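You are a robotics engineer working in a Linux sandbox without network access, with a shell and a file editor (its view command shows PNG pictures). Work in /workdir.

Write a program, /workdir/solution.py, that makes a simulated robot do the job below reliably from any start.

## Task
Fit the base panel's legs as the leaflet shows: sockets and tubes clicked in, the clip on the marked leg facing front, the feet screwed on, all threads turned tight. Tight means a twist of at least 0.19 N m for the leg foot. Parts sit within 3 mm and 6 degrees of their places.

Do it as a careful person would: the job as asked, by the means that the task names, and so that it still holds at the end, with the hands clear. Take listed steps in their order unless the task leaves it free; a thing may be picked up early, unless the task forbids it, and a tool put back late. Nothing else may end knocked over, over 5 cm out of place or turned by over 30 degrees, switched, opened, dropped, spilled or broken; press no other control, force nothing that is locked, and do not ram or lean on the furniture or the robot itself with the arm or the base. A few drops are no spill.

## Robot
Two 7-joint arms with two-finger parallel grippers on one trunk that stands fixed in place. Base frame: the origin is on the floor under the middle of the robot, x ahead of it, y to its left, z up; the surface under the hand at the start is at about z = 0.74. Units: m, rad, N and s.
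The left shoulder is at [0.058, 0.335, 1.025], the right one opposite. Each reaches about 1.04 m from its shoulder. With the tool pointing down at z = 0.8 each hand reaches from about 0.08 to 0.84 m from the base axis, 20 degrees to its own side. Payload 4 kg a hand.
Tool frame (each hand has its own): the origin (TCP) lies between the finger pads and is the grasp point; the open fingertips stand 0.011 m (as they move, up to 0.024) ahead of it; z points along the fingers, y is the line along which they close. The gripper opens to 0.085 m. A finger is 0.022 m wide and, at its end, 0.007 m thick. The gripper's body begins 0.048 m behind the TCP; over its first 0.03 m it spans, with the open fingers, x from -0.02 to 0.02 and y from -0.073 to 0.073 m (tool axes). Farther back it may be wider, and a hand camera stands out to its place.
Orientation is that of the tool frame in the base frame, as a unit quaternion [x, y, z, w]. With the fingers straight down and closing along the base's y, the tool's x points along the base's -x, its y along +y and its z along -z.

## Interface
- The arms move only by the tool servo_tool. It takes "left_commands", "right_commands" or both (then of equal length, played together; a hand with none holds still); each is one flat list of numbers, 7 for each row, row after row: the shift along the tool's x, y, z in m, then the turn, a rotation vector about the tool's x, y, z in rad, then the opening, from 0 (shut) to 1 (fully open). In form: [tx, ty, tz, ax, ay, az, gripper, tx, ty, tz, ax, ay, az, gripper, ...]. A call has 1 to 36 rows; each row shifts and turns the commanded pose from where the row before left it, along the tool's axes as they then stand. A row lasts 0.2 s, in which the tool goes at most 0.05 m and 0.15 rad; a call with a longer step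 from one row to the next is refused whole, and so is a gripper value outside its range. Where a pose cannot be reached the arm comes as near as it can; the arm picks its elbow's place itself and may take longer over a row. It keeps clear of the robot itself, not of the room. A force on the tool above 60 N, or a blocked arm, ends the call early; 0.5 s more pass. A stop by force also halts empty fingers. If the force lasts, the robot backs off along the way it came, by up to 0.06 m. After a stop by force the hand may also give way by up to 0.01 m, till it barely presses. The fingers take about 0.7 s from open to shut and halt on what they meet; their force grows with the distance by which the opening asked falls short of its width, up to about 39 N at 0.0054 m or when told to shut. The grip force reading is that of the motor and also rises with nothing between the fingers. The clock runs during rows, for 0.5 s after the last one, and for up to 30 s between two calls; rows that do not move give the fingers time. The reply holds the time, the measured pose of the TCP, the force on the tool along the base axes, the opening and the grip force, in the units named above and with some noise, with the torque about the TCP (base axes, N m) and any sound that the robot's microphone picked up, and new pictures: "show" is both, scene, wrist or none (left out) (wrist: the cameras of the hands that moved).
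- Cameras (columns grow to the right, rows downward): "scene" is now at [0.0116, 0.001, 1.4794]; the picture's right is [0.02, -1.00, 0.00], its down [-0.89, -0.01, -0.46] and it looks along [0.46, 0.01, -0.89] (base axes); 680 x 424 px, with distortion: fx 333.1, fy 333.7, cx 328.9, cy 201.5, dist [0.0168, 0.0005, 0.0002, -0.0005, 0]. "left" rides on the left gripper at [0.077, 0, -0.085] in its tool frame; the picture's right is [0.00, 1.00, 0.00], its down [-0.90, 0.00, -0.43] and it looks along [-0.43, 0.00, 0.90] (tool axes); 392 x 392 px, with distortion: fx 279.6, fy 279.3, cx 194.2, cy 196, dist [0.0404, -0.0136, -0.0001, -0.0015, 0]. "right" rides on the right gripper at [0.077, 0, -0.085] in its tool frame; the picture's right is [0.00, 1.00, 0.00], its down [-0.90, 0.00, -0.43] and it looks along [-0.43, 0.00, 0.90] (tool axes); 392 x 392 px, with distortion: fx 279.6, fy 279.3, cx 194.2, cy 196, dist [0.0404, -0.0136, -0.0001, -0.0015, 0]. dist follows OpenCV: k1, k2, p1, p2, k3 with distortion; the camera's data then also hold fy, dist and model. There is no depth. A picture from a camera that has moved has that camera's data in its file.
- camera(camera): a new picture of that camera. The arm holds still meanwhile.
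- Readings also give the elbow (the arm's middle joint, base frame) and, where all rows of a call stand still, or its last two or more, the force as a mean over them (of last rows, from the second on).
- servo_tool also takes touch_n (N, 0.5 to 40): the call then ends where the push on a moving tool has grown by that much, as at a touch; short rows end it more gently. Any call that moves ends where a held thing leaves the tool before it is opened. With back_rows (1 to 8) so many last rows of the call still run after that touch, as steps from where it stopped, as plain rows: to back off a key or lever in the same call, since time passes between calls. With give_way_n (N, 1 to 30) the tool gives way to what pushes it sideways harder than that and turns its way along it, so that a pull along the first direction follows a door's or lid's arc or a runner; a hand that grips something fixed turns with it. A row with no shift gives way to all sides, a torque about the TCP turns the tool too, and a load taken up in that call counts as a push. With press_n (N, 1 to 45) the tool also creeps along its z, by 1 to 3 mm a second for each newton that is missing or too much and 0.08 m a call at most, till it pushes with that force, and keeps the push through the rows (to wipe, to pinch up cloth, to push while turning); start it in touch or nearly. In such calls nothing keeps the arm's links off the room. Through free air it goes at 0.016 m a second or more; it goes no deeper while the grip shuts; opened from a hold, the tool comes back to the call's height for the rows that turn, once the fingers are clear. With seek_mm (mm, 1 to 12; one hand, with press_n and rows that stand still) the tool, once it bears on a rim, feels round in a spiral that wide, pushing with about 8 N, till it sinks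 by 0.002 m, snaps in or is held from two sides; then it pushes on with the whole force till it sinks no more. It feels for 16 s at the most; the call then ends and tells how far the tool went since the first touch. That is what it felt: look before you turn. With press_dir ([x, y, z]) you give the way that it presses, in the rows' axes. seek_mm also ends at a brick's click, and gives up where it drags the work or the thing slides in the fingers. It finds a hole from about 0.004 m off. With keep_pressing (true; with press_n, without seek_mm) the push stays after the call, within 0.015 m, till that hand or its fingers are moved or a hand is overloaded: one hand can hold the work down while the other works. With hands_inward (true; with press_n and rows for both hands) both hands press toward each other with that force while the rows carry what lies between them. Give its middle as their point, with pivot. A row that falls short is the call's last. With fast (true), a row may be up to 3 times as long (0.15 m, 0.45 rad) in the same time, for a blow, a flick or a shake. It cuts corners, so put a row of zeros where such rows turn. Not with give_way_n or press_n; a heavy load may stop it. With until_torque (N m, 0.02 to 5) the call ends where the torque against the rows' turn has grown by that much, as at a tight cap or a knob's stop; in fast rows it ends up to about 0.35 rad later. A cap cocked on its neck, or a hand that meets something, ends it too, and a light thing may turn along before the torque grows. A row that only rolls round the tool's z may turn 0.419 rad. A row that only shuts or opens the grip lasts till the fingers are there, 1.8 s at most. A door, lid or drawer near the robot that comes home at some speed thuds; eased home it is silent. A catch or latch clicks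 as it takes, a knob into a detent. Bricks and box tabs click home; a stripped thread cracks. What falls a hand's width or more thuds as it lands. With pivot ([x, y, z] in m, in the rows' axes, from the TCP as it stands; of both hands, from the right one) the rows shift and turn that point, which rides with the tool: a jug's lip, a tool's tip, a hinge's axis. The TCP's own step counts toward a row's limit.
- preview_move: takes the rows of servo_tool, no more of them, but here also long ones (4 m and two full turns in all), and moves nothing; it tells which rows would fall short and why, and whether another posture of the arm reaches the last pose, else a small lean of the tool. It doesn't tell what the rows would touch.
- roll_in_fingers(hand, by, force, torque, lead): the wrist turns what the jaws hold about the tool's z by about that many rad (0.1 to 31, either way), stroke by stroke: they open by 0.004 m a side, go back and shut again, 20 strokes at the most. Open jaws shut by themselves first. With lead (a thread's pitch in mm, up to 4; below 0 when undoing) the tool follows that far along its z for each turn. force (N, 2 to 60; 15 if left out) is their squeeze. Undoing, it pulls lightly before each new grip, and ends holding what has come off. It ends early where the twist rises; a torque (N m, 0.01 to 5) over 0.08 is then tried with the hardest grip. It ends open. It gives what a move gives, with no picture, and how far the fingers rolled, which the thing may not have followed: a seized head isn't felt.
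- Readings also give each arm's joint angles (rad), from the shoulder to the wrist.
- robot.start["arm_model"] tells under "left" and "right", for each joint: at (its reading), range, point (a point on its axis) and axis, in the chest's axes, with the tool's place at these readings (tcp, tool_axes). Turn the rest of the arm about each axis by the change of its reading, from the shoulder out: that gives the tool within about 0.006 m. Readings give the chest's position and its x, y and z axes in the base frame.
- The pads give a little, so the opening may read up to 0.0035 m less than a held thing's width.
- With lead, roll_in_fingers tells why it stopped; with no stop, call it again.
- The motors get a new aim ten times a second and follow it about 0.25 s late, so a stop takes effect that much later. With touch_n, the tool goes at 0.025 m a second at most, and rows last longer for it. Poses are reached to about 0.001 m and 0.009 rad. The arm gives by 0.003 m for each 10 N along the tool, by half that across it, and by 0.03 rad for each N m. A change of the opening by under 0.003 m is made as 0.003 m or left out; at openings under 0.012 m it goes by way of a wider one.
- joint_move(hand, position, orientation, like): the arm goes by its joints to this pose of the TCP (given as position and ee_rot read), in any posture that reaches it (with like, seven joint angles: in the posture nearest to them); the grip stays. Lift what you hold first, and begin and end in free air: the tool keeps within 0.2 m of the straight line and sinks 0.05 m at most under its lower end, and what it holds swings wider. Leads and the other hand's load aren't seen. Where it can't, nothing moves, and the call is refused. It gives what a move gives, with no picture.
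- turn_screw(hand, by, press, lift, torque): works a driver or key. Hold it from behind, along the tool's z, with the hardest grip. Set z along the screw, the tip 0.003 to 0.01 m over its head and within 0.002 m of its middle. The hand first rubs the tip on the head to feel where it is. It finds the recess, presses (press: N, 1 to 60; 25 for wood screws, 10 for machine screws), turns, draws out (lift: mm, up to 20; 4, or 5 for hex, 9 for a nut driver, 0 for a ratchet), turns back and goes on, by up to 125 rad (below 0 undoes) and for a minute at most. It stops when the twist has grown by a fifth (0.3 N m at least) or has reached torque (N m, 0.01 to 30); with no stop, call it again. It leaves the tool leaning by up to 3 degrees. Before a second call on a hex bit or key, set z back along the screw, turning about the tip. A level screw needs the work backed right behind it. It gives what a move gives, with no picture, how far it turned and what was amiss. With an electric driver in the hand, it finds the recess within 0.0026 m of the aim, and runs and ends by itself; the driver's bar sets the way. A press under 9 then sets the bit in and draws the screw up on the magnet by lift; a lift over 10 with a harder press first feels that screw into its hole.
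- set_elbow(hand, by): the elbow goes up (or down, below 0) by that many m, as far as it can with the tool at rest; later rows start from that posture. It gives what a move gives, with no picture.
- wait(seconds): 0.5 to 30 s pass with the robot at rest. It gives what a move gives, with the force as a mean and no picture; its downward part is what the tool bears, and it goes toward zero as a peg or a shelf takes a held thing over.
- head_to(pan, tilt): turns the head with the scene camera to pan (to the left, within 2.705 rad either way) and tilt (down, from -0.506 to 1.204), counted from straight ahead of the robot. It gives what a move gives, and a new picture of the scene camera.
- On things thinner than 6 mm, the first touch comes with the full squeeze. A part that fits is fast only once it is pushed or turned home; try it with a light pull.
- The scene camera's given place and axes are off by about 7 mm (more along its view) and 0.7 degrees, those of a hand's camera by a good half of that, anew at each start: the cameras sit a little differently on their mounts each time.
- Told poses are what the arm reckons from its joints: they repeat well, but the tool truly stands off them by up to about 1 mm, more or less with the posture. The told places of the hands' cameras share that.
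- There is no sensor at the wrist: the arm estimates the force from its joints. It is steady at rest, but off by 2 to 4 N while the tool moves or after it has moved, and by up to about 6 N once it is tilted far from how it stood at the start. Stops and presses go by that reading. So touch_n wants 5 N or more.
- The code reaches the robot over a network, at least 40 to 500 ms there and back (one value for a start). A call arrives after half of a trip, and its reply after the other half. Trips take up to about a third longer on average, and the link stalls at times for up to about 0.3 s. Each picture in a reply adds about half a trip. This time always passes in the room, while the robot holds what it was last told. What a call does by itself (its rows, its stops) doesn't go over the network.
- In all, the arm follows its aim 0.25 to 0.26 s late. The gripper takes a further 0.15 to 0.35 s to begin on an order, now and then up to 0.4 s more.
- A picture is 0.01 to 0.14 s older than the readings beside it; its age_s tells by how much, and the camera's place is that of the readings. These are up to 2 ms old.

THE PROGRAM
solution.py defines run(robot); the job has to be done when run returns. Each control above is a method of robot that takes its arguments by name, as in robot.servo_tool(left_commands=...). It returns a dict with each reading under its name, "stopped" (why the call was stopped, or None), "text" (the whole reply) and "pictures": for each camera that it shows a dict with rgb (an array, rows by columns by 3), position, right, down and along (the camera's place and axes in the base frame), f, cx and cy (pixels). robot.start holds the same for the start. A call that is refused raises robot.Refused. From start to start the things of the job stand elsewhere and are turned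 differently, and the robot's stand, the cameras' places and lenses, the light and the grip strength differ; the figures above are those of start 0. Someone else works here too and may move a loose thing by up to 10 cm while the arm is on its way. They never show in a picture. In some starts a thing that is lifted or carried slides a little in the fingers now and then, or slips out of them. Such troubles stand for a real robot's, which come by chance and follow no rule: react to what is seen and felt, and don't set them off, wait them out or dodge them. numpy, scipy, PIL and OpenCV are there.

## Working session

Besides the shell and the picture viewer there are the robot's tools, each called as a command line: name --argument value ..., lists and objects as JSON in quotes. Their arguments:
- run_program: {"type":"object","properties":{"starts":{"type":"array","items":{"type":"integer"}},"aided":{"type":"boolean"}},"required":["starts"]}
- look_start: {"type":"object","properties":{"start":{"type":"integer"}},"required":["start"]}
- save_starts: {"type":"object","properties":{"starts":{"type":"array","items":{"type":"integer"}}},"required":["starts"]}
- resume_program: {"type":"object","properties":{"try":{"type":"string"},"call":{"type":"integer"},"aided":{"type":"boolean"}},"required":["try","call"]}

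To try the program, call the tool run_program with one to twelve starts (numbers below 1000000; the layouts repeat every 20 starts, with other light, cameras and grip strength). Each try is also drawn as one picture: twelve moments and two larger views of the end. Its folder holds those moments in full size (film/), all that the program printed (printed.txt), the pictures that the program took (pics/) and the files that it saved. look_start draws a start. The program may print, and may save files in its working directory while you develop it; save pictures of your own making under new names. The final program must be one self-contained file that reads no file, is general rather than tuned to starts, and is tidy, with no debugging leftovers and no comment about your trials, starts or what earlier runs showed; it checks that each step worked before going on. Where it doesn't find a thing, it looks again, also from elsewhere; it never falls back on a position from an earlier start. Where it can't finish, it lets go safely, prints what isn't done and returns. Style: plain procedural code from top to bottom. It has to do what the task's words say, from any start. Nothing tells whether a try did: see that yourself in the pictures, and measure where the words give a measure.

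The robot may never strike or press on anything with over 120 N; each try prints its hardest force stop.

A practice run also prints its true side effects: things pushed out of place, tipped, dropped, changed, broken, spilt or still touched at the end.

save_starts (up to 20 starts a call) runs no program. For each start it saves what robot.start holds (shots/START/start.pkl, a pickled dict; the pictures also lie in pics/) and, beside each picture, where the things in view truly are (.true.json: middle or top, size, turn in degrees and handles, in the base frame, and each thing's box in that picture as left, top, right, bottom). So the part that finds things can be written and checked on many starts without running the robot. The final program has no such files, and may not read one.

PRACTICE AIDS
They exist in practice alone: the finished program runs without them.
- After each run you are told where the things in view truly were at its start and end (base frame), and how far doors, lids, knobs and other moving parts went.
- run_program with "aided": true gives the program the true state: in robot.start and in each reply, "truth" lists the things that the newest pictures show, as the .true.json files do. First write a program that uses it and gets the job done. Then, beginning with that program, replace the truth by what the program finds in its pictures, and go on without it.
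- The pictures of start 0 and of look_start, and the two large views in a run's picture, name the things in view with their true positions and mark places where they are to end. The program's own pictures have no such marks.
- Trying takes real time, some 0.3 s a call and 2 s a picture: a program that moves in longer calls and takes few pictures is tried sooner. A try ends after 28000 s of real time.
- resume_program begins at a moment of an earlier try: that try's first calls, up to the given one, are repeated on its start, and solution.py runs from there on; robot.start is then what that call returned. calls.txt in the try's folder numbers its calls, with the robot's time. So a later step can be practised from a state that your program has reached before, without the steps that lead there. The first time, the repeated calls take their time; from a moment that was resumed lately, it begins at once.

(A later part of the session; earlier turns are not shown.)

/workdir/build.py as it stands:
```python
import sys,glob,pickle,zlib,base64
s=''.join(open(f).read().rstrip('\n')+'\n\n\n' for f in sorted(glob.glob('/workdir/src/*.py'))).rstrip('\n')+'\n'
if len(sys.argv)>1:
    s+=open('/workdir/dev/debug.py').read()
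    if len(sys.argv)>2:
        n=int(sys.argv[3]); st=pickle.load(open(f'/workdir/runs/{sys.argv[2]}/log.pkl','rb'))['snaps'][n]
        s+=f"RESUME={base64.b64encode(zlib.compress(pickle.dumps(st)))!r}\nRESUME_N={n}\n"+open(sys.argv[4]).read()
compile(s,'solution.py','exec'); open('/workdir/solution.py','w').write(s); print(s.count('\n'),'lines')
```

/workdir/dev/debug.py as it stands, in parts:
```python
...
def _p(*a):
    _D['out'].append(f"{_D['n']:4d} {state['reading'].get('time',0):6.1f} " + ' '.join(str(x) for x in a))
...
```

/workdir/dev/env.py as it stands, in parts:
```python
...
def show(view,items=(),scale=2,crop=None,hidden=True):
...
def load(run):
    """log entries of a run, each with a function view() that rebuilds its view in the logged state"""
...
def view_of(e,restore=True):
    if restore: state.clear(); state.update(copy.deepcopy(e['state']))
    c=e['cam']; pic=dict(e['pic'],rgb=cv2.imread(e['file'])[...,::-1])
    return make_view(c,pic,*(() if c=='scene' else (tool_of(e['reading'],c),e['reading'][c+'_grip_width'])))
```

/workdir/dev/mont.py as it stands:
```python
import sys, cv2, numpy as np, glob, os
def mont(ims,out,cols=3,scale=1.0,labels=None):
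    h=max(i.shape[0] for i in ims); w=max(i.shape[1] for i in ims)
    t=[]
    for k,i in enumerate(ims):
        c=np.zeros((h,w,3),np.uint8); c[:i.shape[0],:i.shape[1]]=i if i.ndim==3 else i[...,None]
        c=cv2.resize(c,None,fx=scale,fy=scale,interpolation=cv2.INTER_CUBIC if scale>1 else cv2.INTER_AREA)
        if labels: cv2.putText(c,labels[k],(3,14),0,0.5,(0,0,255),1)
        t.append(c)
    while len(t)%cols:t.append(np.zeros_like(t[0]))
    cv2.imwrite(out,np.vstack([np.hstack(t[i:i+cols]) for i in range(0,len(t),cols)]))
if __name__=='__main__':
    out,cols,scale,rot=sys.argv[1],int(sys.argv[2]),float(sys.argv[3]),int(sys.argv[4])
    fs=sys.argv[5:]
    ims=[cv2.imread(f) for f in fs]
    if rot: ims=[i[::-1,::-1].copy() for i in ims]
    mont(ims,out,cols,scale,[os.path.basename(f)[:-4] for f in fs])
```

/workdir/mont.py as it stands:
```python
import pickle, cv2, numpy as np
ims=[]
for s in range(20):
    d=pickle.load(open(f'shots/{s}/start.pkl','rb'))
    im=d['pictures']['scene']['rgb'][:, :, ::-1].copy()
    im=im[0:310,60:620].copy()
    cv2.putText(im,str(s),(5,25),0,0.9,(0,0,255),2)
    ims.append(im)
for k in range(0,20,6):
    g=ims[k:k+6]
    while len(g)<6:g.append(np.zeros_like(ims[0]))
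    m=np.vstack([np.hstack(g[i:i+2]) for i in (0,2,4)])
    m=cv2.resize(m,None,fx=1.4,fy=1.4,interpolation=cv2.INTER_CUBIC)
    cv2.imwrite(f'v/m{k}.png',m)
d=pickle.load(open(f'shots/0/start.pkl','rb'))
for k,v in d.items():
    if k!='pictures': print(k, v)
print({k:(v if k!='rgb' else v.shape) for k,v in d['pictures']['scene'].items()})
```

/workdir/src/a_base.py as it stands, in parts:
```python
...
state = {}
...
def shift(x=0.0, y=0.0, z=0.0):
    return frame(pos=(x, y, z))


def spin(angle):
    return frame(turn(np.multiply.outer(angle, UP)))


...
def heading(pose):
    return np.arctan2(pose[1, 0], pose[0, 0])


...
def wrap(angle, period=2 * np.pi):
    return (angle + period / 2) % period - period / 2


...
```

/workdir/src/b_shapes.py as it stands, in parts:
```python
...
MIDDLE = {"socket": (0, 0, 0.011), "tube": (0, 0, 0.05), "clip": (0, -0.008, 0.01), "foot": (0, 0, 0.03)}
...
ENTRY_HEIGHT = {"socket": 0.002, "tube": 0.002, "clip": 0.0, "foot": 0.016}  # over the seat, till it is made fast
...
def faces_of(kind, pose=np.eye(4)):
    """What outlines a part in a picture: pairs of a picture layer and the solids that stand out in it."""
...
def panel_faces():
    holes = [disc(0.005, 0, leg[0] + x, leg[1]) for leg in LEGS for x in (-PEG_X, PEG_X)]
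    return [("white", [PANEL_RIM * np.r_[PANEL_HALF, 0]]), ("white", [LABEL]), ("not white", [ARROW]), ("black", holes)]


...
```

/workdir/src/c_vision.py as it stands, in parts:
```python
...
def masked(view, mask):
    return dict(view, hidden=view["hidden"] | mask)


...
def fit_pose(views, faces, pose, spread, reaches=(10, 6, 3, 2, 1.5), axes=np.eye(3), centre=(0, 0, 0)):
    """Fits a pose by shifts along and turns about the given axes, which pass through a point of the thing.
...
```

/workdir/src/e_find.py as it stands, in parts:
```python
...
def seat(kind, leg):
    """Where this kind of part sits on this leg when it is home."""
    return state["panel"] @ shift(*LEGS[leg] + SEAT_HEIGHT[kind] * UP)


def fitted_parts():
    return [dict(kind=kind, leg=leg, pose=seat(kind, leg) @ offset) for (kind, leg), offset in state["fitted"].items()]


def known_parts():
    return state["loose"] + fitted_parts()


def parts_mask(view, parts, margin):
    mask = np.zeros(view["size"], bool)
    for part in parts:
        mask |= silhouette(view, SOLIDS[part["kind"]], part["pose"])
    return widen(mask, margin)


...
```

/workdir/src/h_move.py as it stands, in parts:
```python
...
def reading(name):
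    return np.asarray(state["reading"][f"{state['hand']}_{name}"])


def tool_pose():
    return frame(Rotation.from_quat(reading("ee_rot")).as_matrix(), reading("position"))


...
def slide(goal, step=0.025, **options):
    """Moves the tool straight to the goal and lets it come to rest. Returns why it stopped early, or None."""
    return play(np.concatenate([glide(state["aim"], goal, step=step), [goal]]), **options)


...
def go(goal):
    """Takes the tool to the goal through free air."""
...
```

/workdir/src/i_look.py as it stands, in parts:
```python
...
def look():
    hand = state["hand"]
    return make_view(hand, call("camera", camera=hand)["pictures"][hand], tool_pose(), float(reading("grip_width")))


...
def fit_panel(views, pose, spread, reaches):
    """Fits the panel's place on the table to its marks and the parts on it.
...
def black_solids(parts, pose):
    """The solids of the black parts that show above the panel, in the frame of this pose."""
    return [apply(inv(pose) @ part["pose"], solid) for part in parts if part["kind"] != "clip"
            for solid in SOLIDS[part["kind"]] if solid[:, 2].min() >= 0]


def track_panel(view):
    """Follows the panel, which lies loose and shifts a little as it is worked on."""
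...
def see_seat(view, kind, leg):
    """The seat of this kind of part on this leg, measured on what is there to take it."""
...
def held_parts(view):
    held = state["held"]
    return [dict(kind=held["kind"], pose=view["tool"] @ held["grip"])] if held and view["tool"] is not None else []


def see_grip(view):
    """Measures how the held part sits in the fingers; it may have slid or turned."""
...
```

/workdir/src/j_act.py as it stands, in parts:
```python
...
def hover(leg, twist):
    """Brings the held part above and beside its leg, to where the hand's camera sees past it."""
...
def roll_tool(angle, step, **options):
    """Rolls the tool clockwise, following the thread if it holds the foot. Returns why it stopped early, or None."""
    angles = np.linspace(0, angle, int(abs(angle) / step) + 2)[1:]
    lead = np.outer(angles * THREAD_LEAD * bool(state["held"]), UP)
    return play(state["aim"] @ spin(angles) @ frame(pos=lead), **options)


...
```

```bash
cd /workdir && awk '$1>=445 && $1<=451' runs/029_start34/trace.txt | cut -c1-250; awk '$1>=575 && $1<=586' runs/029_start69/trace.txt | cut -c1-200
cat > dev/r_jump.py <<'EOF'
def TT(r):
    T=r.get('truth') or []
    p=tool_pose()[:3,3]
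    _p('      T', [(t['name'].split()[-1], np.round(t['centre'],4).tolist(), t['yaw'], t['tilt']) for t in T if t['name'].endswith(('panel','clip')) or (t['name'].endswith('foot') and norm(t['centre']-p)<0.05)])
def resumed():
    global call
    c0=call
    def call(control, **a):
        r=c0(control, **a); TT(r)
        return r
    call('wait',seconds=0.5)
    for i in range(14):
        roll_tool(0.139,0.14,until_torque=0.9)
EOF
python build.py d 029_start34 450 dev/r_jump.py
```

```text
 445 1127.2 see_grip d [ 1.7 -0.2 -0.4] [ 0.2  0.9 -0.3] err [ 0.7 -0.1 -0.4] tilt 0.8/0
 445 1127.2 set_in 2 285
 446 1135.1 go calls 1 q [ 0.204  0.948 -1.494  1.627  0.962  1.491 -0.01 ] model [ 0.51 -0.32  1.11  0.54]
 446 1135.1 hover slant 1 [ 0.007 -0.029  0.051]
 447 1135.1 see_grip d [-0.1 -0.3 -0.2] [ 0.3 -0.  -1. ] err [ 1.  -0.8 -0.9] tilt 0.1/1
 447 1135.1 panel d [0.4 0.3] -0.0 err [-0.3  0.8] -0.1
 447 1135.1 seat 2 [-0.2 -0.1] [0.3238 0.0593 0.8412]
 448 1137.8 go calls 1 q [ 0.293  0.977 -1.442  1.578  0.986  1.477 -0.051] model [ 0.52 -0.33  1.09  0.48]
 450 1140.9    lower/slide {'touch_n': 7} p [0.3238 0.0597 0.9061] F [ 0.3 -0.9  1.1] M [ 0.26 -0.18  0.17] w 0.0576 j7 -0.059 ["stopped in row 6 (right hand): the force on the tool changed by as much as was asked; the commanded pose now lies on the 
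 450 1140.9 set_in -> True h 16.7
 450 1140.9 make_fast
 450 1140.9 screw_home
 451 1145.2    screw_home/roll_tool {'until_torque': 0.9} p [0.3252 0.0559 0.9036] F [ 1.2 -8.3  2.4] M [0.27 0.38 0.14] w 0.0576 j7 -2.133 []
 575 1364.1 see_grip d [ 0.5 -0.6  0.2] [ 0.1 -0.2 -0.8] err [ 0.6 -0.6 -0.7] tilt 0.6/0
 575 1364.1 set_in 3 315
 576 1367.2 go calls 1 q [-0.236  0.904 -1.78   2.046  0.89   1.428  0.686] model [ 0.39 -0.29  0.96  1.42]
 576 1367.2 hover slant 0 [ 0.024 -0.017  0.051]
 577 1367.2 see_grip d [-0.1  0.3 -0.3] [-0.1  0.1  0.1] err [ 1.   0.3 -0.4] tilt 0.1/1
 577 1367.2 panel d [-0.7  0.1] 0.0 err [-1.1  0.2] 0.3
 577 1367.2 seat 3 [0. 0.] [ 0.2643 -0.0999  0.8417]
 578 1369.7 go calls 1 q [-0.148  0.873 -1.724  2.086  0.888  1.349  0.606] model [ 0.38 -0.31  0.91  1.31]
 580 1372.3    lower/slide {'touch_n': 7} p [ 0.2638 -0.0998  0.9065] F [-2.2 -2.1 -0.9] M [ 0.2  -0.35  0.13] w 0.0576 j7 0.567 ["stopped in row 6 (right hand): the force on the tool changed by as mu
 580 1372.3 set_in -> True h 16.2
 580 1372.3 make_fast
 580 1372.3 screw_home
 581 1377.3    screw_home/roll_tool {'until_torque': 0.9} p [ 0.2648 -0.1007  0.9044] F [ 0.8 -3.1 -0.2] M [-0.29 -0.1  -0.08] w 0.0576 j7 -1.766 []
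 582 1378.4    let_go/set_grip {} p [ 0.2648 -0.0998  0.9047] F [ 0.2 -0.5 -0.8] M [ 0.07  0.04 -0.09] w 0.0721 j7 -1.759 []
 583 1382.5    screw_home/roll_tool {} p [ 0.2646 -0.0996  0.9037] F [-0.9 -1.1 -0.1] M [ 0.09 -0.2  -0.02] w 0.0721 j7 1.642 []
 584 1384.4    shut_on/set_grip {} p [ 0.2651 -0.0999  0.9044] F [-0.8 -1.   0.6] M [ 0.05 -0.21 -0.05] w 0.0572 j7 1.644 []
 585 1391.2    screw_home/roll_tool {'until_torque': 0.9} p [ 0.2649 -0.1006  0.9013] F [ 0.2 -5.5  0.6] M [-0.01  0.12 -0.03] w 0.0572 j7 -1.716 []
 586 1392.3    let_go/set_grip {} p [ 0.2646 -0.0996  0.9015] F [-0.6 -1.3 -0.5] M [ 0.06 -0.11 -0.12] w 0.0728 j7 -1.71 []
2100 lines
```

resume_program --try "029_start34" --call 450 --aided true

```text
start 34: the program ran to its end; ended at 1155 s after 15 calls; force stops 0; side effects: lg foot2 is still touched; picture: runs/031_start34/film.png
truly, at the start (base frame, m): unit base panel middle [0.406, -0.08, 0.749], turned -93.0 degrees; leg clip middle [0.606, 0.335, 0.751], turned 42.0 degrees; leg socket middle [0.337, 0.32, 0.761], turned -103.0 degrees; leg tube middle [0.642, 0.163, 0.756], turned -95.0 degrees; leg foot middle [0.305, -0.361, 0.767], turned -82.0 degrees; leg socket middle [0.317, 0.238, 0.761], turned -103.0 degrees; leg tube middle [0.566, -0.308, 0.79], turned -99.0 degrees; leg foot middle [0.297, -0.519, 0.759], turned -144.0 degrees; leg socket middle [0.419, 0.301, 0.761], turned -103.0 degrees; leg tube middle [0.585, 0.202, 0.79], turned -80.0 degrees; leg foot middle [0.513, -0.386, 0.764], turned -111.0 degrees; leg socket middle [0.4, 0.218, 0.761], turned -103.0 degrees; leg tube middle [0.499, -0.308, 0.79], turned -104.0 degrees; leg foot middle [0.52, -0.529, 0.764], turned 158.0 degrees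; leaflet middle [0.726, -0.194, 0.873], turned -93.0 degrees; foot board middle [0.353, -0.397, 0.752], turned -82.0 degrees
truly, at the end (base frame, m): unit base panel middle [0.397, -0.09, 0.749], turned -97.0 degrees; leg clip middle [0.315, 0.054, 0.797], turned -78.0 degrees; leg socket middle [0.325, 0.056, 0.767], turned -98.0 degrees; leg tube middle [0.503, 0.033, 0.813], turned 118.0 degrees; leg foot middle [0.305, -0.361, 0.767], turned -82.0 degrees; leg socket middle [0.468, -0.235, 0.767], turned -97.0 degrees; leg tube middle [0.29, -0.212, 0.813], turned 7.0 degrees; leg foot middle [0.503, 0.033, 0.865], turned -94.0 degrees; leg socket middle [0.503, 0.033, 0.767], turned -97.0 degrees; leg tube middle [0.468, -0.235, 0.813], turned 40.0 degrees; leg foot middle [0.325, 0.056, 0.88], turned -31.0 degrees; leg socket middle [0.29, -0.212, 0.767], turned -97.0 degrees; leg tube middle [0.325, 0.056, 0.813], turned 21.0 degrees; leg foot middle [0.468, -0.235, 0.865], turned -90.0 degrees; socket board middle [0.368, 0.269, 0.746], turned -103.0 degrees
fitted 12 t 1154.7 calls 465
```

```bash
cd /workdir && cat runs/031_start34/trace.txt | cut -c1-200
```

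```text
 451 1142.1       T [('panel', [0.397, -0.09, 0.749], -97.0, 0), ('clip', [0.315, 0.054, 0.797], -78.0, 0), ('foot', [0.325, 0.056, 0.881], 81.0, 0)]
 452 1143.0    resumed/roll_tool {'until_torque': 0.9} p [0.3246 0.0572 0.9051] F [-0.9 -4.7  0.1] M [ 0.1  -0.33  0.2 ] w 0.0576 j7 -0.178 []
 452 1143.0       T [('panel', [0.397, -0.09, 0.749], -97.0, 0), ('clip', [0.315, 0.054, 0.797], -78.0, 0), ('foot', [0.325, 0.056, 0.881], 73.0, 0)]
 453 1143.9    resumed/roll_tool {'until_torque': 0.9} p [0.3247 0.0572 0.905 ] F [-0.2 -2.8  0.6] M [-0.14 -0.33  0.16] w 0.0576 j7 -0.3 []
 453 1143.9       T [('panel', [0.397, -0.09, 0.749], -97.0, 0), ('clip', [0.315, 0.054, 0.797], -78.0, 0), ('foot', [0.325, 0.056, 0.881], 65.0, 0)]
 454 1144.8    resumed/roll_tool {'until_torque': 0.9} p [0.3247 0.0572 0.9049] F [-0.7 -4.1 -0.3] M [ 0.19 -0.35  0.13] w 0.0576 j7 -0.424 []
 454 1144.8       T [('panel', [0.397, -0.09, 0.749], -97.0, 0), ('clip', [0.315, 0.054, 0.797], -78.0, 0), ('foot', [0.325, 0.056, 0.881], 57.0, 0)]
 455 1145.7    resumed/roll_tool {'until_torque': 0.9} p [0.3247 0.0571 0.9048] F [-0.8 -3.8  0.4] M [ 0.05 -0.08  0.26] w 0.0576 j7 -0.557 []
 455 1145.7       T [('panel', [0.397, -0.09, 0.749], -97.0, 0), ('clip', [0.315, 0.054, 0.797], -78.0, 0), ('foot', [0.324, 0.056, 0.881], 49.0, 0)]
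 456 1146.6    resumed/roll_tool {'until_torque': 0.9} p [0.3247 0.057  0.9047] F [ 2.2 -4.6  0.2] M [0.29 0.14 0.17] w 0.0576 j7 -0.674 []
 456 1146.6       T [('panel', [0.397, -0.09, 0.749], -97.0, 0), ('clip', [0.315, 0.054, 0.797], -78.0, 0), ('foot', [0.324, 0.056, 0.881], 41.0, 0)]
 457 1147.5    resumed/roll_tool {'until_torque': 0.9} p [0.3248 0.057  0.9045] F [ 1.9 -5.2 -0.1] M [0.34 0.15 0.03] w 0.0576 j7 -0.792 []
 457 1147.5       T [('panel', [0.397, -0.09, 0.749], -97.0, 0), ('clip', [0.315, 0.054, 0.797], -78.0, 0), ('foot', [0.324, 0.056, 0.881], 33.0, 0)]
 458 1148.4    resumed/roll_tool {'until_torque': 0.9} p [0.3249 0.0569 0.9044] F [ 0.7 -3.2  0.6] M [ 0.19 -0.05  0.1 ] w 0.0576 j7 -0.922 []
 458 1148.4       T [('panel', [0.397, -0.09, 0.749], -97.0, 0), ('clip', [0.315, 0.054, 0.797], -78.0, 0), ('foot', [0.324, 0.056, 0.881], 25.0, 0)]
 459 1149.2    resumed/roll_tool {'until_torque': 0.9} p [0.3249 0.0568 0.9044] F [ 1.3 -4.3  0.1] M [0.09 0.05 0.2 ] w 0.0576 j7 -1.031 []
 459 1149.2       T [('panel', [0.397, -0.09, 0.749], -97.0, 0), ('clip', [0.315, 0.054, 0.797], -78.0, 0), ('foot', [0.324, 0.056, 0.881], 18.0, 0)]
 460 1150.1    resumed/roll_tool {'until_torque': 0.9} p [0.325  0.0567 0.9043] F [ 0.5 -4.5  0.2] M [0.06 0.07 0.33] w 0.0576 j7 -1.148 []
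 460 1150.1       T [('panel', [0.397, -0.09, 0.749], -97.0, 0), ('clip', [0.315, 0.054, 0.797], -78.0, 0), ('foot', [0.324, 0.056, 0.881], 9.0, 0)]
 461 1151.0    resumed/roll_tool {'until_torque': 0.9} p [0.3251 0.0567 0.9042] F [ 0.2 -6.1  0. ] M [ 0.23 -0.02  0.19] w 0.0576 j7 -1.279 []
 461 1151.0       T [('panel', [0.397, -0.09, 0.749], -97.0, 0), ('clip', [0.315, 0.054, 0.797], -78.0, 0), ('foot', [0.324, 0.056, 0.88], 1.0, 0)]
 462 1151.9    resumed/roll_tool {'until_torque': 0.9} p [0.3252 0.0566 0.9041] F [ 1.  -5.6  0.4] M [0.19 0.18 0.14] w 0.0576 j7 -1.398 []
 462 1151.9       T [('panel', [0.397, -0.09, 0.749], -97.0, 0), ('clip', [0.315, 0.054, 0.797], -78.0, 0), ('foot', [0.324, 0.056, 0.88], -7.0, 0)]
 463 1152.8    resumed/roll_tool {'until_torque': 0.9} p [0.3255 0.0562 0.9042] F [ 1.1 -5.7  0.5] M [ 0.3  -0.15  0.27] w 0.0576 j7 -1.511 []
 463 1152.8       T [('panel', [0.397, -0.09, 0.749], -97.0, 0), ('clip', [0.315, 0.054, 0.797], -78.0, 0), ('foot', [0.325, 0.056, 0.88], -15.0, 0)]
 464 1153.7    resumed/roll_tool {'until_torque': 0.9} p [0.3254 0.056  0.9041] F [ 1.7 -5.7 -0.8] M [ 0.43 -0.06  0.33] w 0.0576 j7 -1.644 []
 464 1153.7       T [('panel', [0.397, -0.09, 0.749], -97.0, 0), ('clip', [0.315, 0.054, 0.797], -78.0, 0), ('foot', [0.325, 0.056, 0.88], -23.0, 0)]
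 465 1154.7    resumed/roll_tool {'until_torque': 0.9} p [0.3254 0.0558 0.904 ] F [ 1.4 -6.3  1.2] M [ 0.4  -0.08  0.19] w 0.0576 j7 -1.758 []
 465 1154.7       T [('panel', [0.397, -0.09, 0.749], -97.0, 0), ('clip', [0.315, 0.054, 0.797], -78.0, 0), ('foot', [0.325, 0.056, 0.88], -31.0, 0)]
 465 1154.7 end [('clip', 2), ('foot', 0), ('foot', 1), ('foot', 2), ('socket', 0), ('socket', 1), ('socket', 2), ('socket', 3), ('tube', 0), ('tube', 1), ('tube', 2), ('tube', 3)] cpu 1
```

```bash
cd /workdir && cat > dev/r_jump.py <<'EOF'
def TT(r):
    T=r.get('truth') or []
    p=tool_pose()[:3,3]
    _p('      T', p, reading('ft_force'), reading('moment'), [(t['name'].split()[-1], np.round(t['centre'],4).tolist(), t['yaw'], t['tilt']) for t in T if t['name'].endswith(('panel','clip')) or (t['name'].endswith(('foot','tube')) and norm((t['centre']-p)[:2])<0.05)])
def resumed():
    global call
    c0=call
    def call(control, **a):
        r=c0(control, **a); TT(r)
        return r
    leg,twist=2,np.radians(285)
    held=state['held']; kind='foot'
    hover(leg, twist)
    view = look()
    see_grip(view)
    home = see_seat(view, kind, leg)
    tool = home @ spin(twist) @ inv(held["grip"])
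    go(shift(z=0.022 + 0.016) @ tool)
    slide(shift(z=0.027) @ tool)
    look()
    for z in np.arange(0.026,0.0145,-0.001):
        slide(shift(z=z) @ tool)
    look()
EOF
python build.py d 029_start34 445 dev/r_jump.py
```

```text
2110 lines
```

resume_program --try "029_start34" --call 445 --aided true

```text
start 34: the program ran to its end; ended at 1153 s after 18 calls; force stops 0; side effects: lg foot2 is still touched; picture: runs/032_start34/film.png
truly, at the start (base frame, m): unit base panel middle [0.406, -0.08, 0.749], turned -93.0 degrees; leg clip middle [0.606, 0.335, 0.751], turned 42.0 degrees; leg socket middle [0.337, 0.32, 0.761], turned -103.0 degrees; leg tube middle [0.642, 0.163, 0.756], turned -95.0 degrees; leg foot middle [0.305, -0.361, 0.767], turned -82.0 degrees; leg socket middle [0.317, 0.238, 0.761], turned -103.0 degrees; leg tube middle [0.566, -0.308, 0.79], turned -99.0 degrees; leg foot middle [0.297, -0.519, 0.759], turned -144.0 degrees; leg socket middle [0.419, 0.301, 0.761], turned -103.0 degrees; leg tube middle [0.585, 0.202, 0.79], turned -80.0 degrees; leg foot middle [0.513, -0.386, 0.764], turned -111.0 degrees; leg socket middle [0.4, 0.218, 0.761], turned -103.0 degrees; leg tube middle [0.499, -0.308, 0.79], turned -104.0 degrees; leg foot middle [0.52, -0.529, 0.764], turned 158.0 degrees; leaflet middle [0.726, -0.194, 0.873], turned -93.0 degrees; foot board middle [0.353, -0.397, 0.752], turned -82.0 degrees
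truly, at the end (base frame, m): unit base panel middle [0.407, -0.081, 0.749], turned -93.0 degrees; leg clip middle [0.314, 0.059, 0.797], turned -94.0 degrees; leg socket middle [0.324, 0.059, 0.767], turned -93.0 degrees; leg tube middle [0.504, 0.049, 0.813], turned 123.0 degrees; leg foot middle [0.305, -0.361, 0.767], turned -82.0 degrees; leg socket middle [0.489, -0.22, 0.767], turned -93.0 degrees; leg tube middle [0.31, -0.211, 0.813], turned 11.0 degrees; leg foot middle [0.504, 0.049, 0.865], turned -90.0 degrees; leg socket middle [0.504, 0.049, 0.767], turned -93.0 degrees; leg tube middle [0.489, -0.22, 0.813], turned 45.0 degrees; leg foot middle [0.324, 0.059, 0.881], turned 82.0 degrees; leg socket middle [0.31, -0.211, 0.767], turned -93.0 degrees; leg tube middle [0.324, 0.059, 0.813], turned 26.0 degrees; leg foot middle [0.489, -0.22, 0.865], turned -86.0 degrees; socket board middle [0.368, 0.269, 0.746], turned -103.0 degrees
fitted 11 t 1152.3 calls 463
```

```bash
cd /workdir && cat runs/032_start34/trace.txt | cut -c1-260
```

```text
 446 1135.0       T [0.3301 0.0294 0.9404] [ 0.1 -0.1  0.8] [-0.08 -0.01  0.02] [('panel', [0.407, -0.081, 0.749], -93.0, 0), ('clip', [0.314, 0.06, 0.797], -94.0, 0), ('foot', [0.33, 0.028, 0.916], 83.0, 1), ('tube', [0.324, 0.059, 0.813], 26.0, 0)]
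 446 1135.0 go calls 1 q [ 0.204  0.949 -1.494  1.627  0.962  1.491 -0.007] model [ 0.51 -0.32  1.11  0.54]
 446 1135.0 hover slant 1 [ 0.007 -0.029  0.051]
 447 1135.0       T [0.3301 0.0294 0.9404] [ 0.1 -0.1  0.8] [-0.08 -0.01  0.02] [('panel', [0.407, -0.081, 0.749], -93.0, 0), ('clip', [0.314, 0.06, 0.797], -94.0, 0), ('foot', [0.33, 0.028, 0.916], 83.0, 1), ('tube', [0.324, 0.059, 0.813], 26.0, 0)]
 447 1135.0 see_grip d [-0.1 -0.2 -0.7] [ 0.3 -0.1 -0.6] err [ 1.8  0.3 -0.8] tilt 0.1/1
 447 1135.0 panel d [0.6 0.4] -0.0 err [-0.1  1. ] -0.1
 447 1135.0 seat 2 [-0.1 -0.1] [0.3241 0.0595 0.8412]
 448 1137.9       T [0.3245 0.0592 0.9274] [ 0.4 -1.2 -0.1] [ 0.4  -0.07  0.26] [('panel', [0.407, -0.081, 0.749], -93.0, 0), ('clip', [0.314, 0.06, 0.797], -94.0, 0), ('foot', [0.325, 0.058, 0.903], 82.0, 1), ('tube', [0.324, 0.059, 0.813], 26.0, 0)]
 448 1137.9 go calls 1 q [ 0.29   0.977 -1.445  1.576  0.984  1.478 -0.037] model [ 0.52 -0.33  1.09  0.49]
 449 1139.0       T [0.3244 0.0584 0.9158] [-0.3 -0.3  0.4] [ 0.16 -0.21  0.17] [('panel', [0.407, -0.081, 0.749], -93.0, 0), ('clip', [0.314, 0.06, 0.797], -94.0, 0), ('foot', [0.325, 0.058, 0.891], 82.0, 1), ('tube', [0.324, 0.059, 0.813], 26.0, 0)]
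 450 1139.0       T [0.3244 0.0584 0.9158] [-0.3 -0.3  0.4] [ 0.16 -0.21  0.17] [('panel', [0.407, -0.081, 0.749], -93.0, 0), ('clip', [0.314, 0.06, 0.797], -94.0, 0), ('foot', [0.325, 0.058, 0.891], 82.0, 1), ('tube', [0.324, 0.059, 0.813], 26.0, 0)]
 451 1140.4       T [0.3245 0.0595 0.9148] [-0.4 -0.7 -0.2] [ 0.18 -0.22  0.21] [('panel', [0.407, -0.081, 0.749], -93.0, 0), ('clip', [0.314, 0.06, 0.797], -94.0, 0), ('foot', [0.325, 0.059, 0.89], 82.0, 1), ('tube', [0.324, 0.059, 0.813], 26.0, 0)]
 452 1141.5       T [0.3244 0.0595 0.9137] [-0.9 -1.3  0.4] [ 0.24 -0.35  0.3 ] [('panel', [0.407, -0.081, 0.749], -93.0, 0), ('clip', [0.314, 0.06, 0.797], -94.0, 0), ('foot', [0.325, 0.059, 0.889], 82.0, 1), ('tube', [0.324, 0.059, 0.813], 26.0, 0)]
 453 1142.5       T [0.3244 0.0586 0.9136] [-1.1 -1.   0.5] [ 0.25 -0.3   0.22] [('panel', [0.407, -0.081, 0.749], -93.0, 0), ('clip', [0.314, 0.06, 0.797], -94.0, 0), ('foot', [0.325, 0.058, 0.889], 82.0, 1), ('tube', [0.324, 0.059, 0.813], 26.0, 0)]
 454 1143.6       T [0.324  0.0593 0.9115] [ 0.  -0.7  0.7] [ 0.22 -0.01  0.22] [('panel', [0.407, -0.081, 0.749], -93.0, 0), ('clip', [0.314, 0.06, 0.797], -94.0, 0), ('foot', [0.324, 0.058, 0.887], 82.0, 1), ('tube', [0.324, 0.059, 0.813], 26.0, 0)]
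 455 1144.7       T [0.3238 0.0591 0.9106] [-0.2 -0.5 -0.2] [ 0.21 -0.04  0.18] [('panel', [0.407, -0.081, 0.749], -93.0, 0), ('clip', [0.314, 0.06, 0.797], -94.0, 0), ('foot', [0.324, 0.058, 0.886], 82.0, 1), ('tube', [0.324, 0.059, 0.813], 26.0, 0)]
 456 1145.8       T [0.3239 0.0591 0.9107] [-0.3 -0.6 -0.3] [ 0.22 -0.07  0.18] [('panel', [0.407, -0.081, 0.749], -93.0, 0), ('clip', [0.314, 0.06, 0.797], -94.0, 0), ('foot', [0.324, 0.058, 0.886], 82.0, 1), ('tube', [0.324, 0.059, 0.813], 26.0, 0)]
 457 1146.9       T [0.3247 0.0595 0.9088] [0.5 0.6 1.1] [0.22 0.11 0.18] [('panel', [0.407, -0.081, 0.749], -93.0, 0), ('clip', [0.314, 0.06, 0.797], -94.0, 0), ('foot', [0.325, 0.059, 0.884], 82.0, 1), ('tube', [0.324, 0.059, 0.813], 26.0, 0)]
 458 1148.0       T [0.3242 0.0592 0.9086] [-0.6  2.2  3.7] [0.35 0.01 0.15] [('panel', [0.407, -0.081, 0.749], -93.0, 0), ('clip', [0.314, 0.06, 0.797], -94.0, 0), ('foot', [0.325, 0.058, 0.884], 82.0, 1), ('tube', [0.324, 0.059, 0.813], 26.0, 0)]
 459 1149.1       T [0.3241 0.059  0.9086] [-0.5  2.   6.9] [0.33 0.01 0.16] [('panel', [0.407, -0.081, 0.749], -93.0, 0), ('clip', [0.314, 0.06, 0.797], -94.0, 0), ('foot', [0.325, 0.058, 0.884], 82.0, 1), ('tube', [0.324, 0.059, 0.813], 26.0, 0)]
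 460 1150.2       T [0.3242 0.0594 0.9061] [-2.9  1.2  7.8] [ 0.32 -0.12  0.06] [('panel', [0.407, -0.081, 0.749], -93.0, 0), ('clip', [0.314, 0.059, 0.797], -94.0, 0), ('foot', [0.324, 0.059, 0.881], 82.0, 0), ('tube', [0.324, 0.059, 0.813], 26.0, 0)]
 461 1151.3       T [0.3242 0.0594 0.9061] [-3.1  0.9  9.8] [ 0.28 -0.1   0.08] [('panel', [0.407, -0.081, 0.749], -93.0, 0), ('clip', [0.314, 0.059, 0.797], -94.0, 0), ('foot', [0.324, 0.059, 0.881], 82.0, 0), ('tube', [0.324, 0.059, 0.813], 26.0, 0)]
 462 1152.3       T [0.3241 0.0592 0.9061] [-2.8  1.7 13. ] [ 0.29 -0.06  0.06] [('panel', [0.407, -0.081, 0.749], -93.0, 0), ('clip', [0.314, 0.059, 0.797], -94.0, 0), ('foot', [0.324, 0.059, 0.881], 82.0, 0), ('tube', [0.324, 0.059, 0.813], 26.0, 0)]
 463 1152.3       T [0.3241 0.0592 0.9061] [-2.8  1.7 13. ] [ 0.29 -0.06  0.06] [('panel', [0.407, -0.081, 0.749], -93.0, 0), ('clip', [0.314, 0.059, 0.797], -94.0, 0), ('foot', [0.324, 0.059, 0.881], 82.0, 0), ('tube', [0.324, 0.059, 0.813], 26.0, 0)]
 463 1152.3 end [('clip', 2), ('foot', 0), ('foot', 1), ('socket', 0), ('socket', 1), ('socket', 2), ('socket', 3), ('tube', 0), ('tube', 1), ('tube', 2), ('tube', 3)] cpu 2
```

```bash
cd /workdir && python - <<'EOF'
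import glob,re
for f in sorted(glob.glob('runs/0[12]*/trace.txt')):
    L=open(f).read().split('\n'); kind=None; nf=0; leg=None
    out=[]
    for l in L:
        m=re.search(r'===== (\w+)',l)
        if m: kind=m.group(1)
        m=re.search(r'seat (\d)',l)
        if m: leg=m.group(1)
        if 'feels_tight True' in l: nf+=1
        m=re.search(r'panel d \[\s*(\S+)\s+(\S+)\s*\] (\S+)',l)
        if m and (abs(float(m.group(3)))>1.5 or abs(float(m.group(1)))+abs(float(m.group(2)))>6): out.append((l.split()[0],kind,leg,m.groups()))
    if nf or out: print(f[5:-10],nf,out)
EOF
```

```text
011_start3 0 [('106', 'socket', '2', ('4.2', '4.9', '-1.3'))]
013_start0 0 [('74', 'socket', '1', ('4.1', '3.6', '1.0'))]
015_start0 4 []
015_start1 4 []
015_start2 4 []
015_start3 4 []
016_start10 4 [('596', 'foot', '2', ('-17.3', '-8.6', '-7.0'))]
016_start4 4 []
016_start5 4 []
016_start7 4 []
016_start8 4 []
016_start9 4 [('541', 'foot', '2', ('-18.9', '-9.8', '-7.4'))]
017_start9 1 []
018_start9 1 []
021_start12 4 []
021_start13 4 [('413', 'foot', '1', ('-1.6', '5.1', '-0.4'))]
021_start14 4 []
021_start15 4 [('434', 'foot', '0', ('-16.', '-22.4', '-10.7'))]
021_start16 4 []
021_start17 4 []
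021_start18 4 []
021_start19 4 []
022_start15 1 []
023_start20 4 []
023_start21 4 []
023_start22 4 []
023_start23 4 []
023_start24 4 []
023_start25 4 []
023_start26 4 []
023_start27 4 []
023_start28 4 []
023_start29 0 [('136', 'socket', '2', ('-5.', '-7.', '-2.3'))]
023_start30 3 [('131', 'socket', '2', ('1.5', '-9.7', '-0.3'))]
023_start31 4 []
024_start40 4 []
024_start43 4 []
024_start48 4 []
024_start51 4 []
024_start54 4 [('768', 'foot', '0', ('7.3', '-7.4', '3.3'))]
026_start44 4 []
026_start46 4 []
026_start49 4 [('295', 'tube', '2', ('-9.4', '-8.5', '-2.8'))]
026_start50 4 []
029_start32 4 []
029_start33 4 [('126', 'socket', '2', ('-4.9', '-10.4', '-2.5'))]
029_start34 4 [('482', 'foot', '2', ('-11.1', '-6.6', '-4.5'))]
029_start35 4 [('371', 'clip', '2', ('-5.8', '-0.6', '-0.2')), ('405', 'foot', '2', ('6.4', '1.3', '0.2'))]
029_start36 4 []
029_start37 4 []
029_start38 4 [('118', 'socket', '2', ('-3.7', '-10.', '-2.4'))]
029_start39 4 []
029_start47 4 []
029_start52 4 []
029_start69 4 [('615', 'foot', '3', ('9.7', '-7.8', '-4.5'))]
029_start70 4 []
```

```bash
cd /workdir && python - <<'EOF'
import glob,re
for f in sorted(glob.glob('runs/02[3469]*/trace.txt')):
    L=open(f).read().split('\n'); kind=None; out=[]
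    for l in L:
        m=re.search(r'===== (\w+)',l)
        if m: kind=m.group(1)
        m=re.search(r'set_in -> (\w+) h (\S+)',l)
        if m and kind=='foot': out.append(m.group(1)[0]+m.group(2))
    print(f[5:-10],out)
EOF
awk '$1>=735 && $1<=770' runs/024_start54/trace.txt | cut -c1-170 | head -14
```

```text
023_start20 ['T15.7', 'T16.1', 'T16.4', 'T16.1']
023_start21 ['T16.1', 'T16.5', 'T16.9', 'T17.2']
023_start22 ['T16.8', 'T16.9', 'T17.1', 'T16.7']
023_start23 ['T15.5', 'T17.1', 'T16.7', 'T16.3']
023_start24 ['T16.8', 'T16.5', 'T16.6', 'T16.4']
023_start25 ['T16.8', 'T16.6', 'T15.8', 'T16.8']
023_start26 ['T16.8', 'T17.2', 'T16.7', 'T17.3']
023_start27 ['T16.0', 'T16.1', 'T16.6', 'T16.3']
023_start28 ['T16.4', 'T15.6', 'T15.7', 'T16.5']
023_start29 []
023_start30 ['T16.4', 'T17.3', 'T16.9']
023_start31 ['T15.9', 'T16.9', 'T17.1', 'T16.7']
024_start40 ['T16.6', 'T17.1', 'T17.9', 'T18.8']
024_start43 ['T16.8', 'T16.7', 'T17.5', 'T16.5']
024_start45 []
024_start48 ['T16.5', 'T16.0', 'T18.0', 'T16.1']
024_start51 ['T16.7', 'T16.8', 'T16.8', 'T18.7']
024_start54 ['T16.2', 'T16.6', 'T16.1', 'T17.2']
026_start41 []
026_start42 []
026_start44 ['T16.6', 'T17.4', 'T17.3', 'T13.7']
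026_start46 ['T17.0', 'T17.3', 'T16.9', 'T17.5']
026_start49 ['T16.9', 'T16.5', 'T16.5', 'T16.7']
026_start50 ['T16.5', 'T16.4', 'T14.1', 'T16.7']
029_start32 ['T16.8', 'T16.7', 'T17.1', 'T15.6']
029_start33 ['T17.4', 'T16.8', 'T16.8', 'T17.2']
029_start34 ['T16.2', 'T16.5', 'T16.7', 'T16.8']
029_start35 ['T16.7', 'T16.1', 'T16.4', 'T16.0']
029_start36 ['T16.9', 'T17.4', 'T12.9', 'T17.1']
029_start37 ['T16.1', 'T16.0', 'T16.9', 'T15.8']
029_start38 ['T17.5', 'T16.4', 'T17.5', 'T16.5']
029_start39 ['T16.2', 'T16.8', 'T17.8', 'T16.7']
029_start47 ['T16.7', 'T15.7', 'T17.1', 'T16.3']
029_start52 ['T16.4', 'T12.3', 'T16.6', 'T13.6']
029_start69 ['T16.0', 'T16.3', 'T16.3', 'T16.2']
029_start70 ['T16.4', 'T17.0', 'T13.9', 'T16.5']
 735 1898.3    slide/play {'touch_n': 8} p [0.5037 0.0503 0.9056] F [-0.3 -0.4 -0.4] M [ 0.13 -0.26  0.18] w 0.0724 j7 0.956 []
 736 1900.3 grip slant 0 lean 0 w 0.057 f 41.2 [-0.2394  0.9361  0.5487]
 736 1900.3 screw_home
 737 1906.0    roll_tool/play {'until_torque': 0.9} p [0.5039 0.0497 0.9041] F [-0.6 -1.7  2.1] M [-0.15 -0.17 -0.16] w 0.057 j7 -2.147 []
 738 1907.3    set_grip/play {} p [0.5037 0.0506 0.9029] F [ 0.1  1.5 -0.5] M [-0.19 -0.19 -0.09] w 0.0728 j7 -2.142 []
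 739 1912.6    roll_tool/play {} p [0.5042 0.0502 0.9035] F [-0.8  1.  -0.2] M [-0.28 -0.14  0.09] w 0.0728 j7 2.039 []
 740 1914.7    set_grip/play {} p [0.5041 0.0501 0.9038] F [-0.9  0.7  2.6] M [-0.28 -0.1   0.06] w 0.057 j7 2.037 []
 741 1922.2    roll_tool/play {'until_torque': 0.9} p [0.5034 0.0503 0.901 ] F [-0.5 -0.8  2.6] M [-0.46 -0.03  0.18] w 0.057 j7 -2.155 []
 742 1923.6    set_grip/play {} p [0.5041 0.0502 0.8998] F [-1.   1.2 -0.4] M [-0.35 -0.18 -0.06] w 0.0717 j7 -2.15 []
 743 1928.7    roll_tool/play {} p [0.5046 0.0507 0.9002] F [-1.   0.8 -0.1] M [-0.41 -0.26 -0.04] w 0.0717 j7 2.157 []
 744 1930.6    set_grip/play {} p [0.5045 0.0504 0.9001] F [-0.6  0.2  0.1] M [-0.39 -0.18 -0.07] w 0.0577 j7 2.155 []
 745 1938.3    roll_tool/play {'until_torque': 0.9} p [0.5036 0.0509 0.8969] F [-3.   0.5  1.9] M [-0.48 -0.33  0.01] w 0.0577 j7 -2.168 []
 746 1939.8    set_grip/play {} p [0.5037 0.0507 0.8959] F [-1.6  1.8 -0.3] M [-0.43 -0.47  0.14] w 0.0721 j7 -2.171 []
 747 1945.0    roll_tool/play {} p [0.5041 0.0506 0.8958] F [-0.7  1.3 -1.3] M [-0.36 -0.12  0.08] w 0.0721 j7 2.147 []
```

```bash
cd /workdir && cat > dev/t_stand.py <<'EOF'
exec(open('/workdir/dev/env.py').read())
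def fits(view,leg,step=15):
    kind='clip'
    home, offset = seat(kind, leg), state["fitted"].get((kind, leg), shift(z=ENTRY_HEIGHT[kind]))
    others = [part for part in known_parts() if part.get("leg") != leg or part["kind"] not in (kind,'socket')]
    v=masked(view, parts_mask(view, others, 1)); out=[]
    for a in np.radians(np.arange(0,360,step)):
        start=home@offset@spin(a)
        pose,share,count=fit_pose([v],faces_of(kind,start),start,(0.0004, 0.0004, 0.005, 0.005, 0.005, 0.1),(8,5,3,2,1.5),centre=MIDDLE[kind])
        o=inv(home)@pose
        out.append((round(np.degrees(heading(o)),1),round(o[2,3]*1e3,1),round(share,2),round(count)))
    return out
for run in sys.argv[1:]:
    L=load(run)
    end=[e for e in L if e['truth'] and any(t['name'].endswith('clip') for t in e['truth'])]
    for e in L:
        if not ('check_clip' in e['stack'] or (e['state']['pending'] or [0])[0]=='clip' and 'make_fast' in e['stack']): continue
        v=view_of(e); 
        try: track_panel(v)
        except Setback: print('lost')
        c=[t for t in e['truth'] if t['name'].endswith('clip')]; 
        ty=c and round(np.degrees(wrap(np.radians(c[0]['yaw'])-heading(state['panel']))),1)
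        F=sorted(fits(v,state['marked']),key=lambda f:-f[2]*f[3]); b=F[0]
        alt=[f for f in F if abs(wrap(np.radians(f[0]-b[0])))>0.1][0]
        print(run[4:],e['n'],e['stack'][1][:10] if 'check_clip' not in e['stack'] else 'CHECK',ty,'best',*b,'alt',*alt)
EOF
OPENBLAS_NUM_THREADS=1 python dev/t_stand.py $(ls runs | grep "^029") 2>&1 | tail -50
```

```text
start32 412 make_fast -1.6 best -2.9 1.6 0.82 68 alt -101.4 -1.0 0.53 13
start32 693 CHECK 2.0 best 2.3 0.8 0.9 58 alt -19.4 -1.1 0.24 15
start33 314 make_fast -0.3 best -0.4 -0.6 0.89 64 alt 90.9 -11.2 0.34 26
start33 568 CHECK -0.4 best -0.7 -0.2 0.58 21 alt -89.8 -15.2 0.41 22
start33 571 CHECK -0.4 best -1.0 0.4 0.86 53 alt 104.3 1.0 0.47 8
start34 299 make_fast -1.0 best -1.2 2.1 0.88 73 alt 90.7 0.1 0.44 12
start34 547 CHECK 18.6 best 20.4 -0.8 0.67 30 alt -90.0 -14.4 0.4 22
start34 549 CHECK 18.6 best 19.5 -0.3 0.87 57 alt -106.4 1.8 0.58 12
start35 323 make_fast 10.4 best 10.7 1.1 0.91 70 alt 16.8 -4.0 0.39 30
start35 330 make_fast 10.2 best 9.5 -0.4 0.72 66 alt -62.7 -0.9 0.42 18
lost
start35 339 make_fast 0.2 best 1.5 1.1 0.67 63 alt 175.1 0.3 0.21 21
start35 346 make_fast 0.4 best 0.3 0.6 0.79 75 alt 76.4 -1.1 0.31 22
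lost
start35 355 make_fast 0.4 best -0.2 -0.4 0.7 64 alt 173.2 0.7 0.2 19
start35 362 make_fast 0.3 best -0.3 0.6 0.85 77 alt -107.8 -1.9 0.44 17
start35 371 make_fast 0.5 best 1.9 -4.4 0.62 58 alt -83.2 1.6 0.27 11
start35 620 CHECK 0.3 best -0.5 -0.5 0.8 33 alt 8.9 -4.1 0.52 22
start36 248 make_fast -4.8 best -4.8 0.2 0.9 66 alt 89.8 -3.3 0.36 29
start36 255 make_fast -4.9 best -4.1 0.4 0.88 81 alt -105.3 -0.5 0.45 16
start36 264 make_fast 0.0 best -0.1 0.6 0.9 87 alt -87.7 -0.9 0.51 17
start36 509 CHECK 0.1 best 0.1 -0.3 0.65 26 alt -89.6 -8.6 0.36 21
start37 306 make_fast 4.3 best 5.0 1.7 0.89 68 alt 90.1 -5.5 0.34 28
start37 313 make_fast 4.1 best 4.9 -0.1 0.91 80 alt -96.2 -0.0 0.56 19
start37 322 make_fast 0.1 best 0.1 -0.0 0.91 82 alt -117.0 -0.1 0.4 18
start37 559 CHECK 0.3 best -0.3 -0.1 0.61 24 alt -89.8 -7.4 0.33 18
start38 311 make_fast 2.5 best 2.4 -0.6 0.92 64 alt 91.1 -6.6 0.35 26
start38 550 CHECK 2.5 best 2.3 0.1 0.6 23 alt -90.1 -15.6 0.44 24
start38 552 CHECK 2.6 best 2.7 2.3 0.85 54 alt 20.9 1.6 0.26 17
start39 308 make_fast 1.4 best 1.0 2.3 0.88 68 alt 89.6 -10.3 0.35 28
start39 550 CHECK 0.9 best 0.9 -0.8 0.6 24 alt -89.8 -13.1 0.34 20
start47 316 make_fast 7.2 best 7.3 1.6 0.92 68 alt 89.8 -6.2 0.36 29
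start47 323 make_fast 7.1 best 7.1 -0.3 0.87 81 alt -93.5 -0.2 0.6 21
start47 332 make_fast 0.2 best 0.5 -0.2 0.84 78 alt -117.8 0.0 0.44 22
start47 584 CHECK 0.2 best 0.0 0.0 0.67 26 alt -90.1 -12.3 0.38 21
start52 378 make_fast -0.6 best -0.4 -0.1 0.91 71 alt 90.9 -6.2 0.35 29
start52 635 CHECK -1.1 best -1.0 -0.8 0.85 53 alt -122.0 -1.4 0.38 11
start69 368 make_fast -0.3 best -0.2 -0.0 0.84 65 alt 86.4 -0.8 0.5 16
start69 620 CHECK 40.3 best 39.9 0.8 0.7 41 alt 23.9 -0.3 0.29 14
start69 622 CHECK 40.6 best 40.4 -0.2 0.85 60 alt -77.5 -3.6 0.45 15
start70 332 make_fast 10.1 best 10.4 0.7 0.84 62 alt 24.2 -5.7 0.31 22
start70 339 make_fast 10.1 best 10.8 0.3 0.83 72 alt -1.5 -1.2 0.38 34
start70 348 make_fast 0.1 best -0.9 -1.4 0.74 60 alt -159.2 1.3 0.22 22
start70 614 CHECK -0.5 best -0.4 -0.4 0.64 22 alt -89.6 -14.1 0.43 23
```

```bash
cd /workdir && awk '$1>=318 && $1<=410' runs/029_start35/trace.txt | grep -v "go calls\| F \[" | cut -c1-170 | head -50; cat > dev/t_lost.py <<'EOF'
exec(open('/workdir/dev/env.py').read())
run=sys.argv[1]; ims=[]
for e in load(run):
    if e['n'] not in map(int,sys.argv[2:]): continue
    v=view_of(e)
    near = fit_panel([v], state["panel"], 0.002, (4, 3, 2, 1.5)); far = fit_panel([v], state["panel"], 0.01, (24, 16, 10, 6, 3, 2, 1.5))
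    print(e['n'],near[1:],far[1:],(near[0]-state['panel'])[:2,3],(far[0]-state['panel'])[:2,3])
    parts=fitted_parts(); v1=masked(v, parts_mask(v, state["loose"] + held_parts(v), 4))
    a=show(masked(v1,parts_mask(v1,parts,4)),[(panel_faces(),near[0])],1.5); b=show(v1,[([('black',black_solids(parts,state['panel']))],near[0])],1.5)
    ims.append(np.vstack([a,b]))
cv2.imwrite('/workdir/v/lost.png',np.hstack(ims))
EOF
OPENBLAS_NUM_THREADS=1 python dev/t_lost.py 029_start35 339 371
```

```text
 319  692.0 set_in -> True h 15.9
 319  692.0 make_fast
 323  696.0 panel d [0.1 0. ] -0.2 err [-0.3 -0.9] -0.4
 323  696.0 standing clip 2 left z -3.0 yaw 10.8 true z 0.797 yaw 10.0
 323  696.0 !! make_fast the clip is not home
 323  696.0 back_off
 324  697.9 survey
 327  706.1 surveyed clip [] true []
 327  706.1 make_fast
 327  706.1 grip_standing
 330  715.6 panel d [-0.5  0.1] 0.2 err [-0.8 -0.8] -0.2
 330  715.6 seat 2 [-0.  -0.1] [ 0.3118 -0.0983  0.7863]
 330  715.6 standing clip 2 left z -0.4 yaw 9.5 true z 0.797 yaw 10.0
 335  723.6 grip slant 42 lean 42 w 0.0604 f 39.2 [0.0098 0.2367 0.5274]
 339  728.1 !! track_panel the panel is not where it was
 339  728.1 !! make_fast the panel is not where it was
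 339  728.1 back_off
 340  729.9 survey
 343  738.1 surveyed clip [] true []
 343  738.1 make_fast
 343  738.1 grip_standing
 346  747.3 panel d [0.4 0. ] -0.1 err [-0.4 -0.8] -0.4
 346  747.3 seat 2 [ 0.  -0.2] [ 0.3121 -0.0982  0.7863]
 346  747.3 standing clip 2 left z 0.0 yaw 0.6 true z 0.797 yaw 0.0
 351  755.8 grip slant 42 lean 42 w 0.0604 f 38.4 [ 0.1128 -0.061  -0.082 ]
 355  759.9 !! track_panel the panel is not where it was
 355  759.9 !! make_fast the panel is not where it was
 355  759.9 back_off
 356  761.7 survey
 359  769.6 surveyed clip [] true []
 359  769.6 make_fast
 359  769.6 grip_standing
 362  778.7 panel d [-0.2 -0. ] 0.0 err [-0.6 -0.8] -0.3
 362  778.7 seat 2 [-0.  -0.1] [ 0.3119 -0.0982  0.7863]
 362  778.7 standing clip 2 left z -0.2 yaw -0.0 true z 0.797 yaw 0.0
 367  786.6 grip slant 42 lean 42 w 0.0604 f 38.6 [-0.1187 -0.0487  1.1626]
 371  790.6 panel d [-5.8 -0.6] -0.2 err [-6.4 -1.4] -0.5
 371  790.6 standing clip 2 left z -4.4 yaw 1.9 true z 0.797 yaw 0.0
 371  790.6 ===== foot loose ffff cpu 60
 383  829.0 examine foot [ 0.392 -0.275  0.772] [('foot', np.float64(0.89), 'err [-0.3 -0.1  0.1] tilt 0.3/0')] true (array([ 0.392, -0.274,  0.767]), 0)
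 392  855.1 examine foot [ 0.342 -0.385  0.772] [('foot', np.float64(0.9), 'err [ 0.1 -0.   0.1] tilt 0.3/0')] true (array([ 0.341, -0.383,  0.767]), 0)
 392  855.1 take right [ 0.4556 -0.5252  0.7691] tilt 0 leg 0 cost 0.0
 394  863.5 locate 1 merit 0.92 err [-0.1  0.  -0.2] tilt 0.2/0 n 4
 396  869.7 locate 2 merit 0.95 err [-0.1 -0.1 -0.2] tilt 0.5/0 n 4
 401  878.0 grip slant 1 lean 0 w 0.0578 f 38.9 [-0.1451  0.032   0.3548]
 403  879.9 see_grip d [ 0.9 -0.4 -0.8] [0.2 0.3 0.5] err [ 0.2  0.4 -0.8] tilt 0.6/0
 403  879.9 set_in 0 30
 404  885.9 hover slant 0 [-0.014 -0.026  0.051]
 405  885.9 see_grip d [ 0.2 -0.3 -0. ] [-0.   0.2 -0.7] err [ 1.4 -0.  -0.2] tilt 0.1/1
 405  885.9 panel d [6.4 1.3] 0.2 err [-0.1 -0.1] -0.3
339 (np.float64(101.35401156411528), 217) (np.float64(89.22014901357875), 250) [-0.0032  0.    ] [-0.0075  0.0003]
371 (np.float64(119.07945810656545), 209) (np.float64(78.18177861917809), 246) [-0.0058 -0.0006] [-0.0123  0.0021]
```

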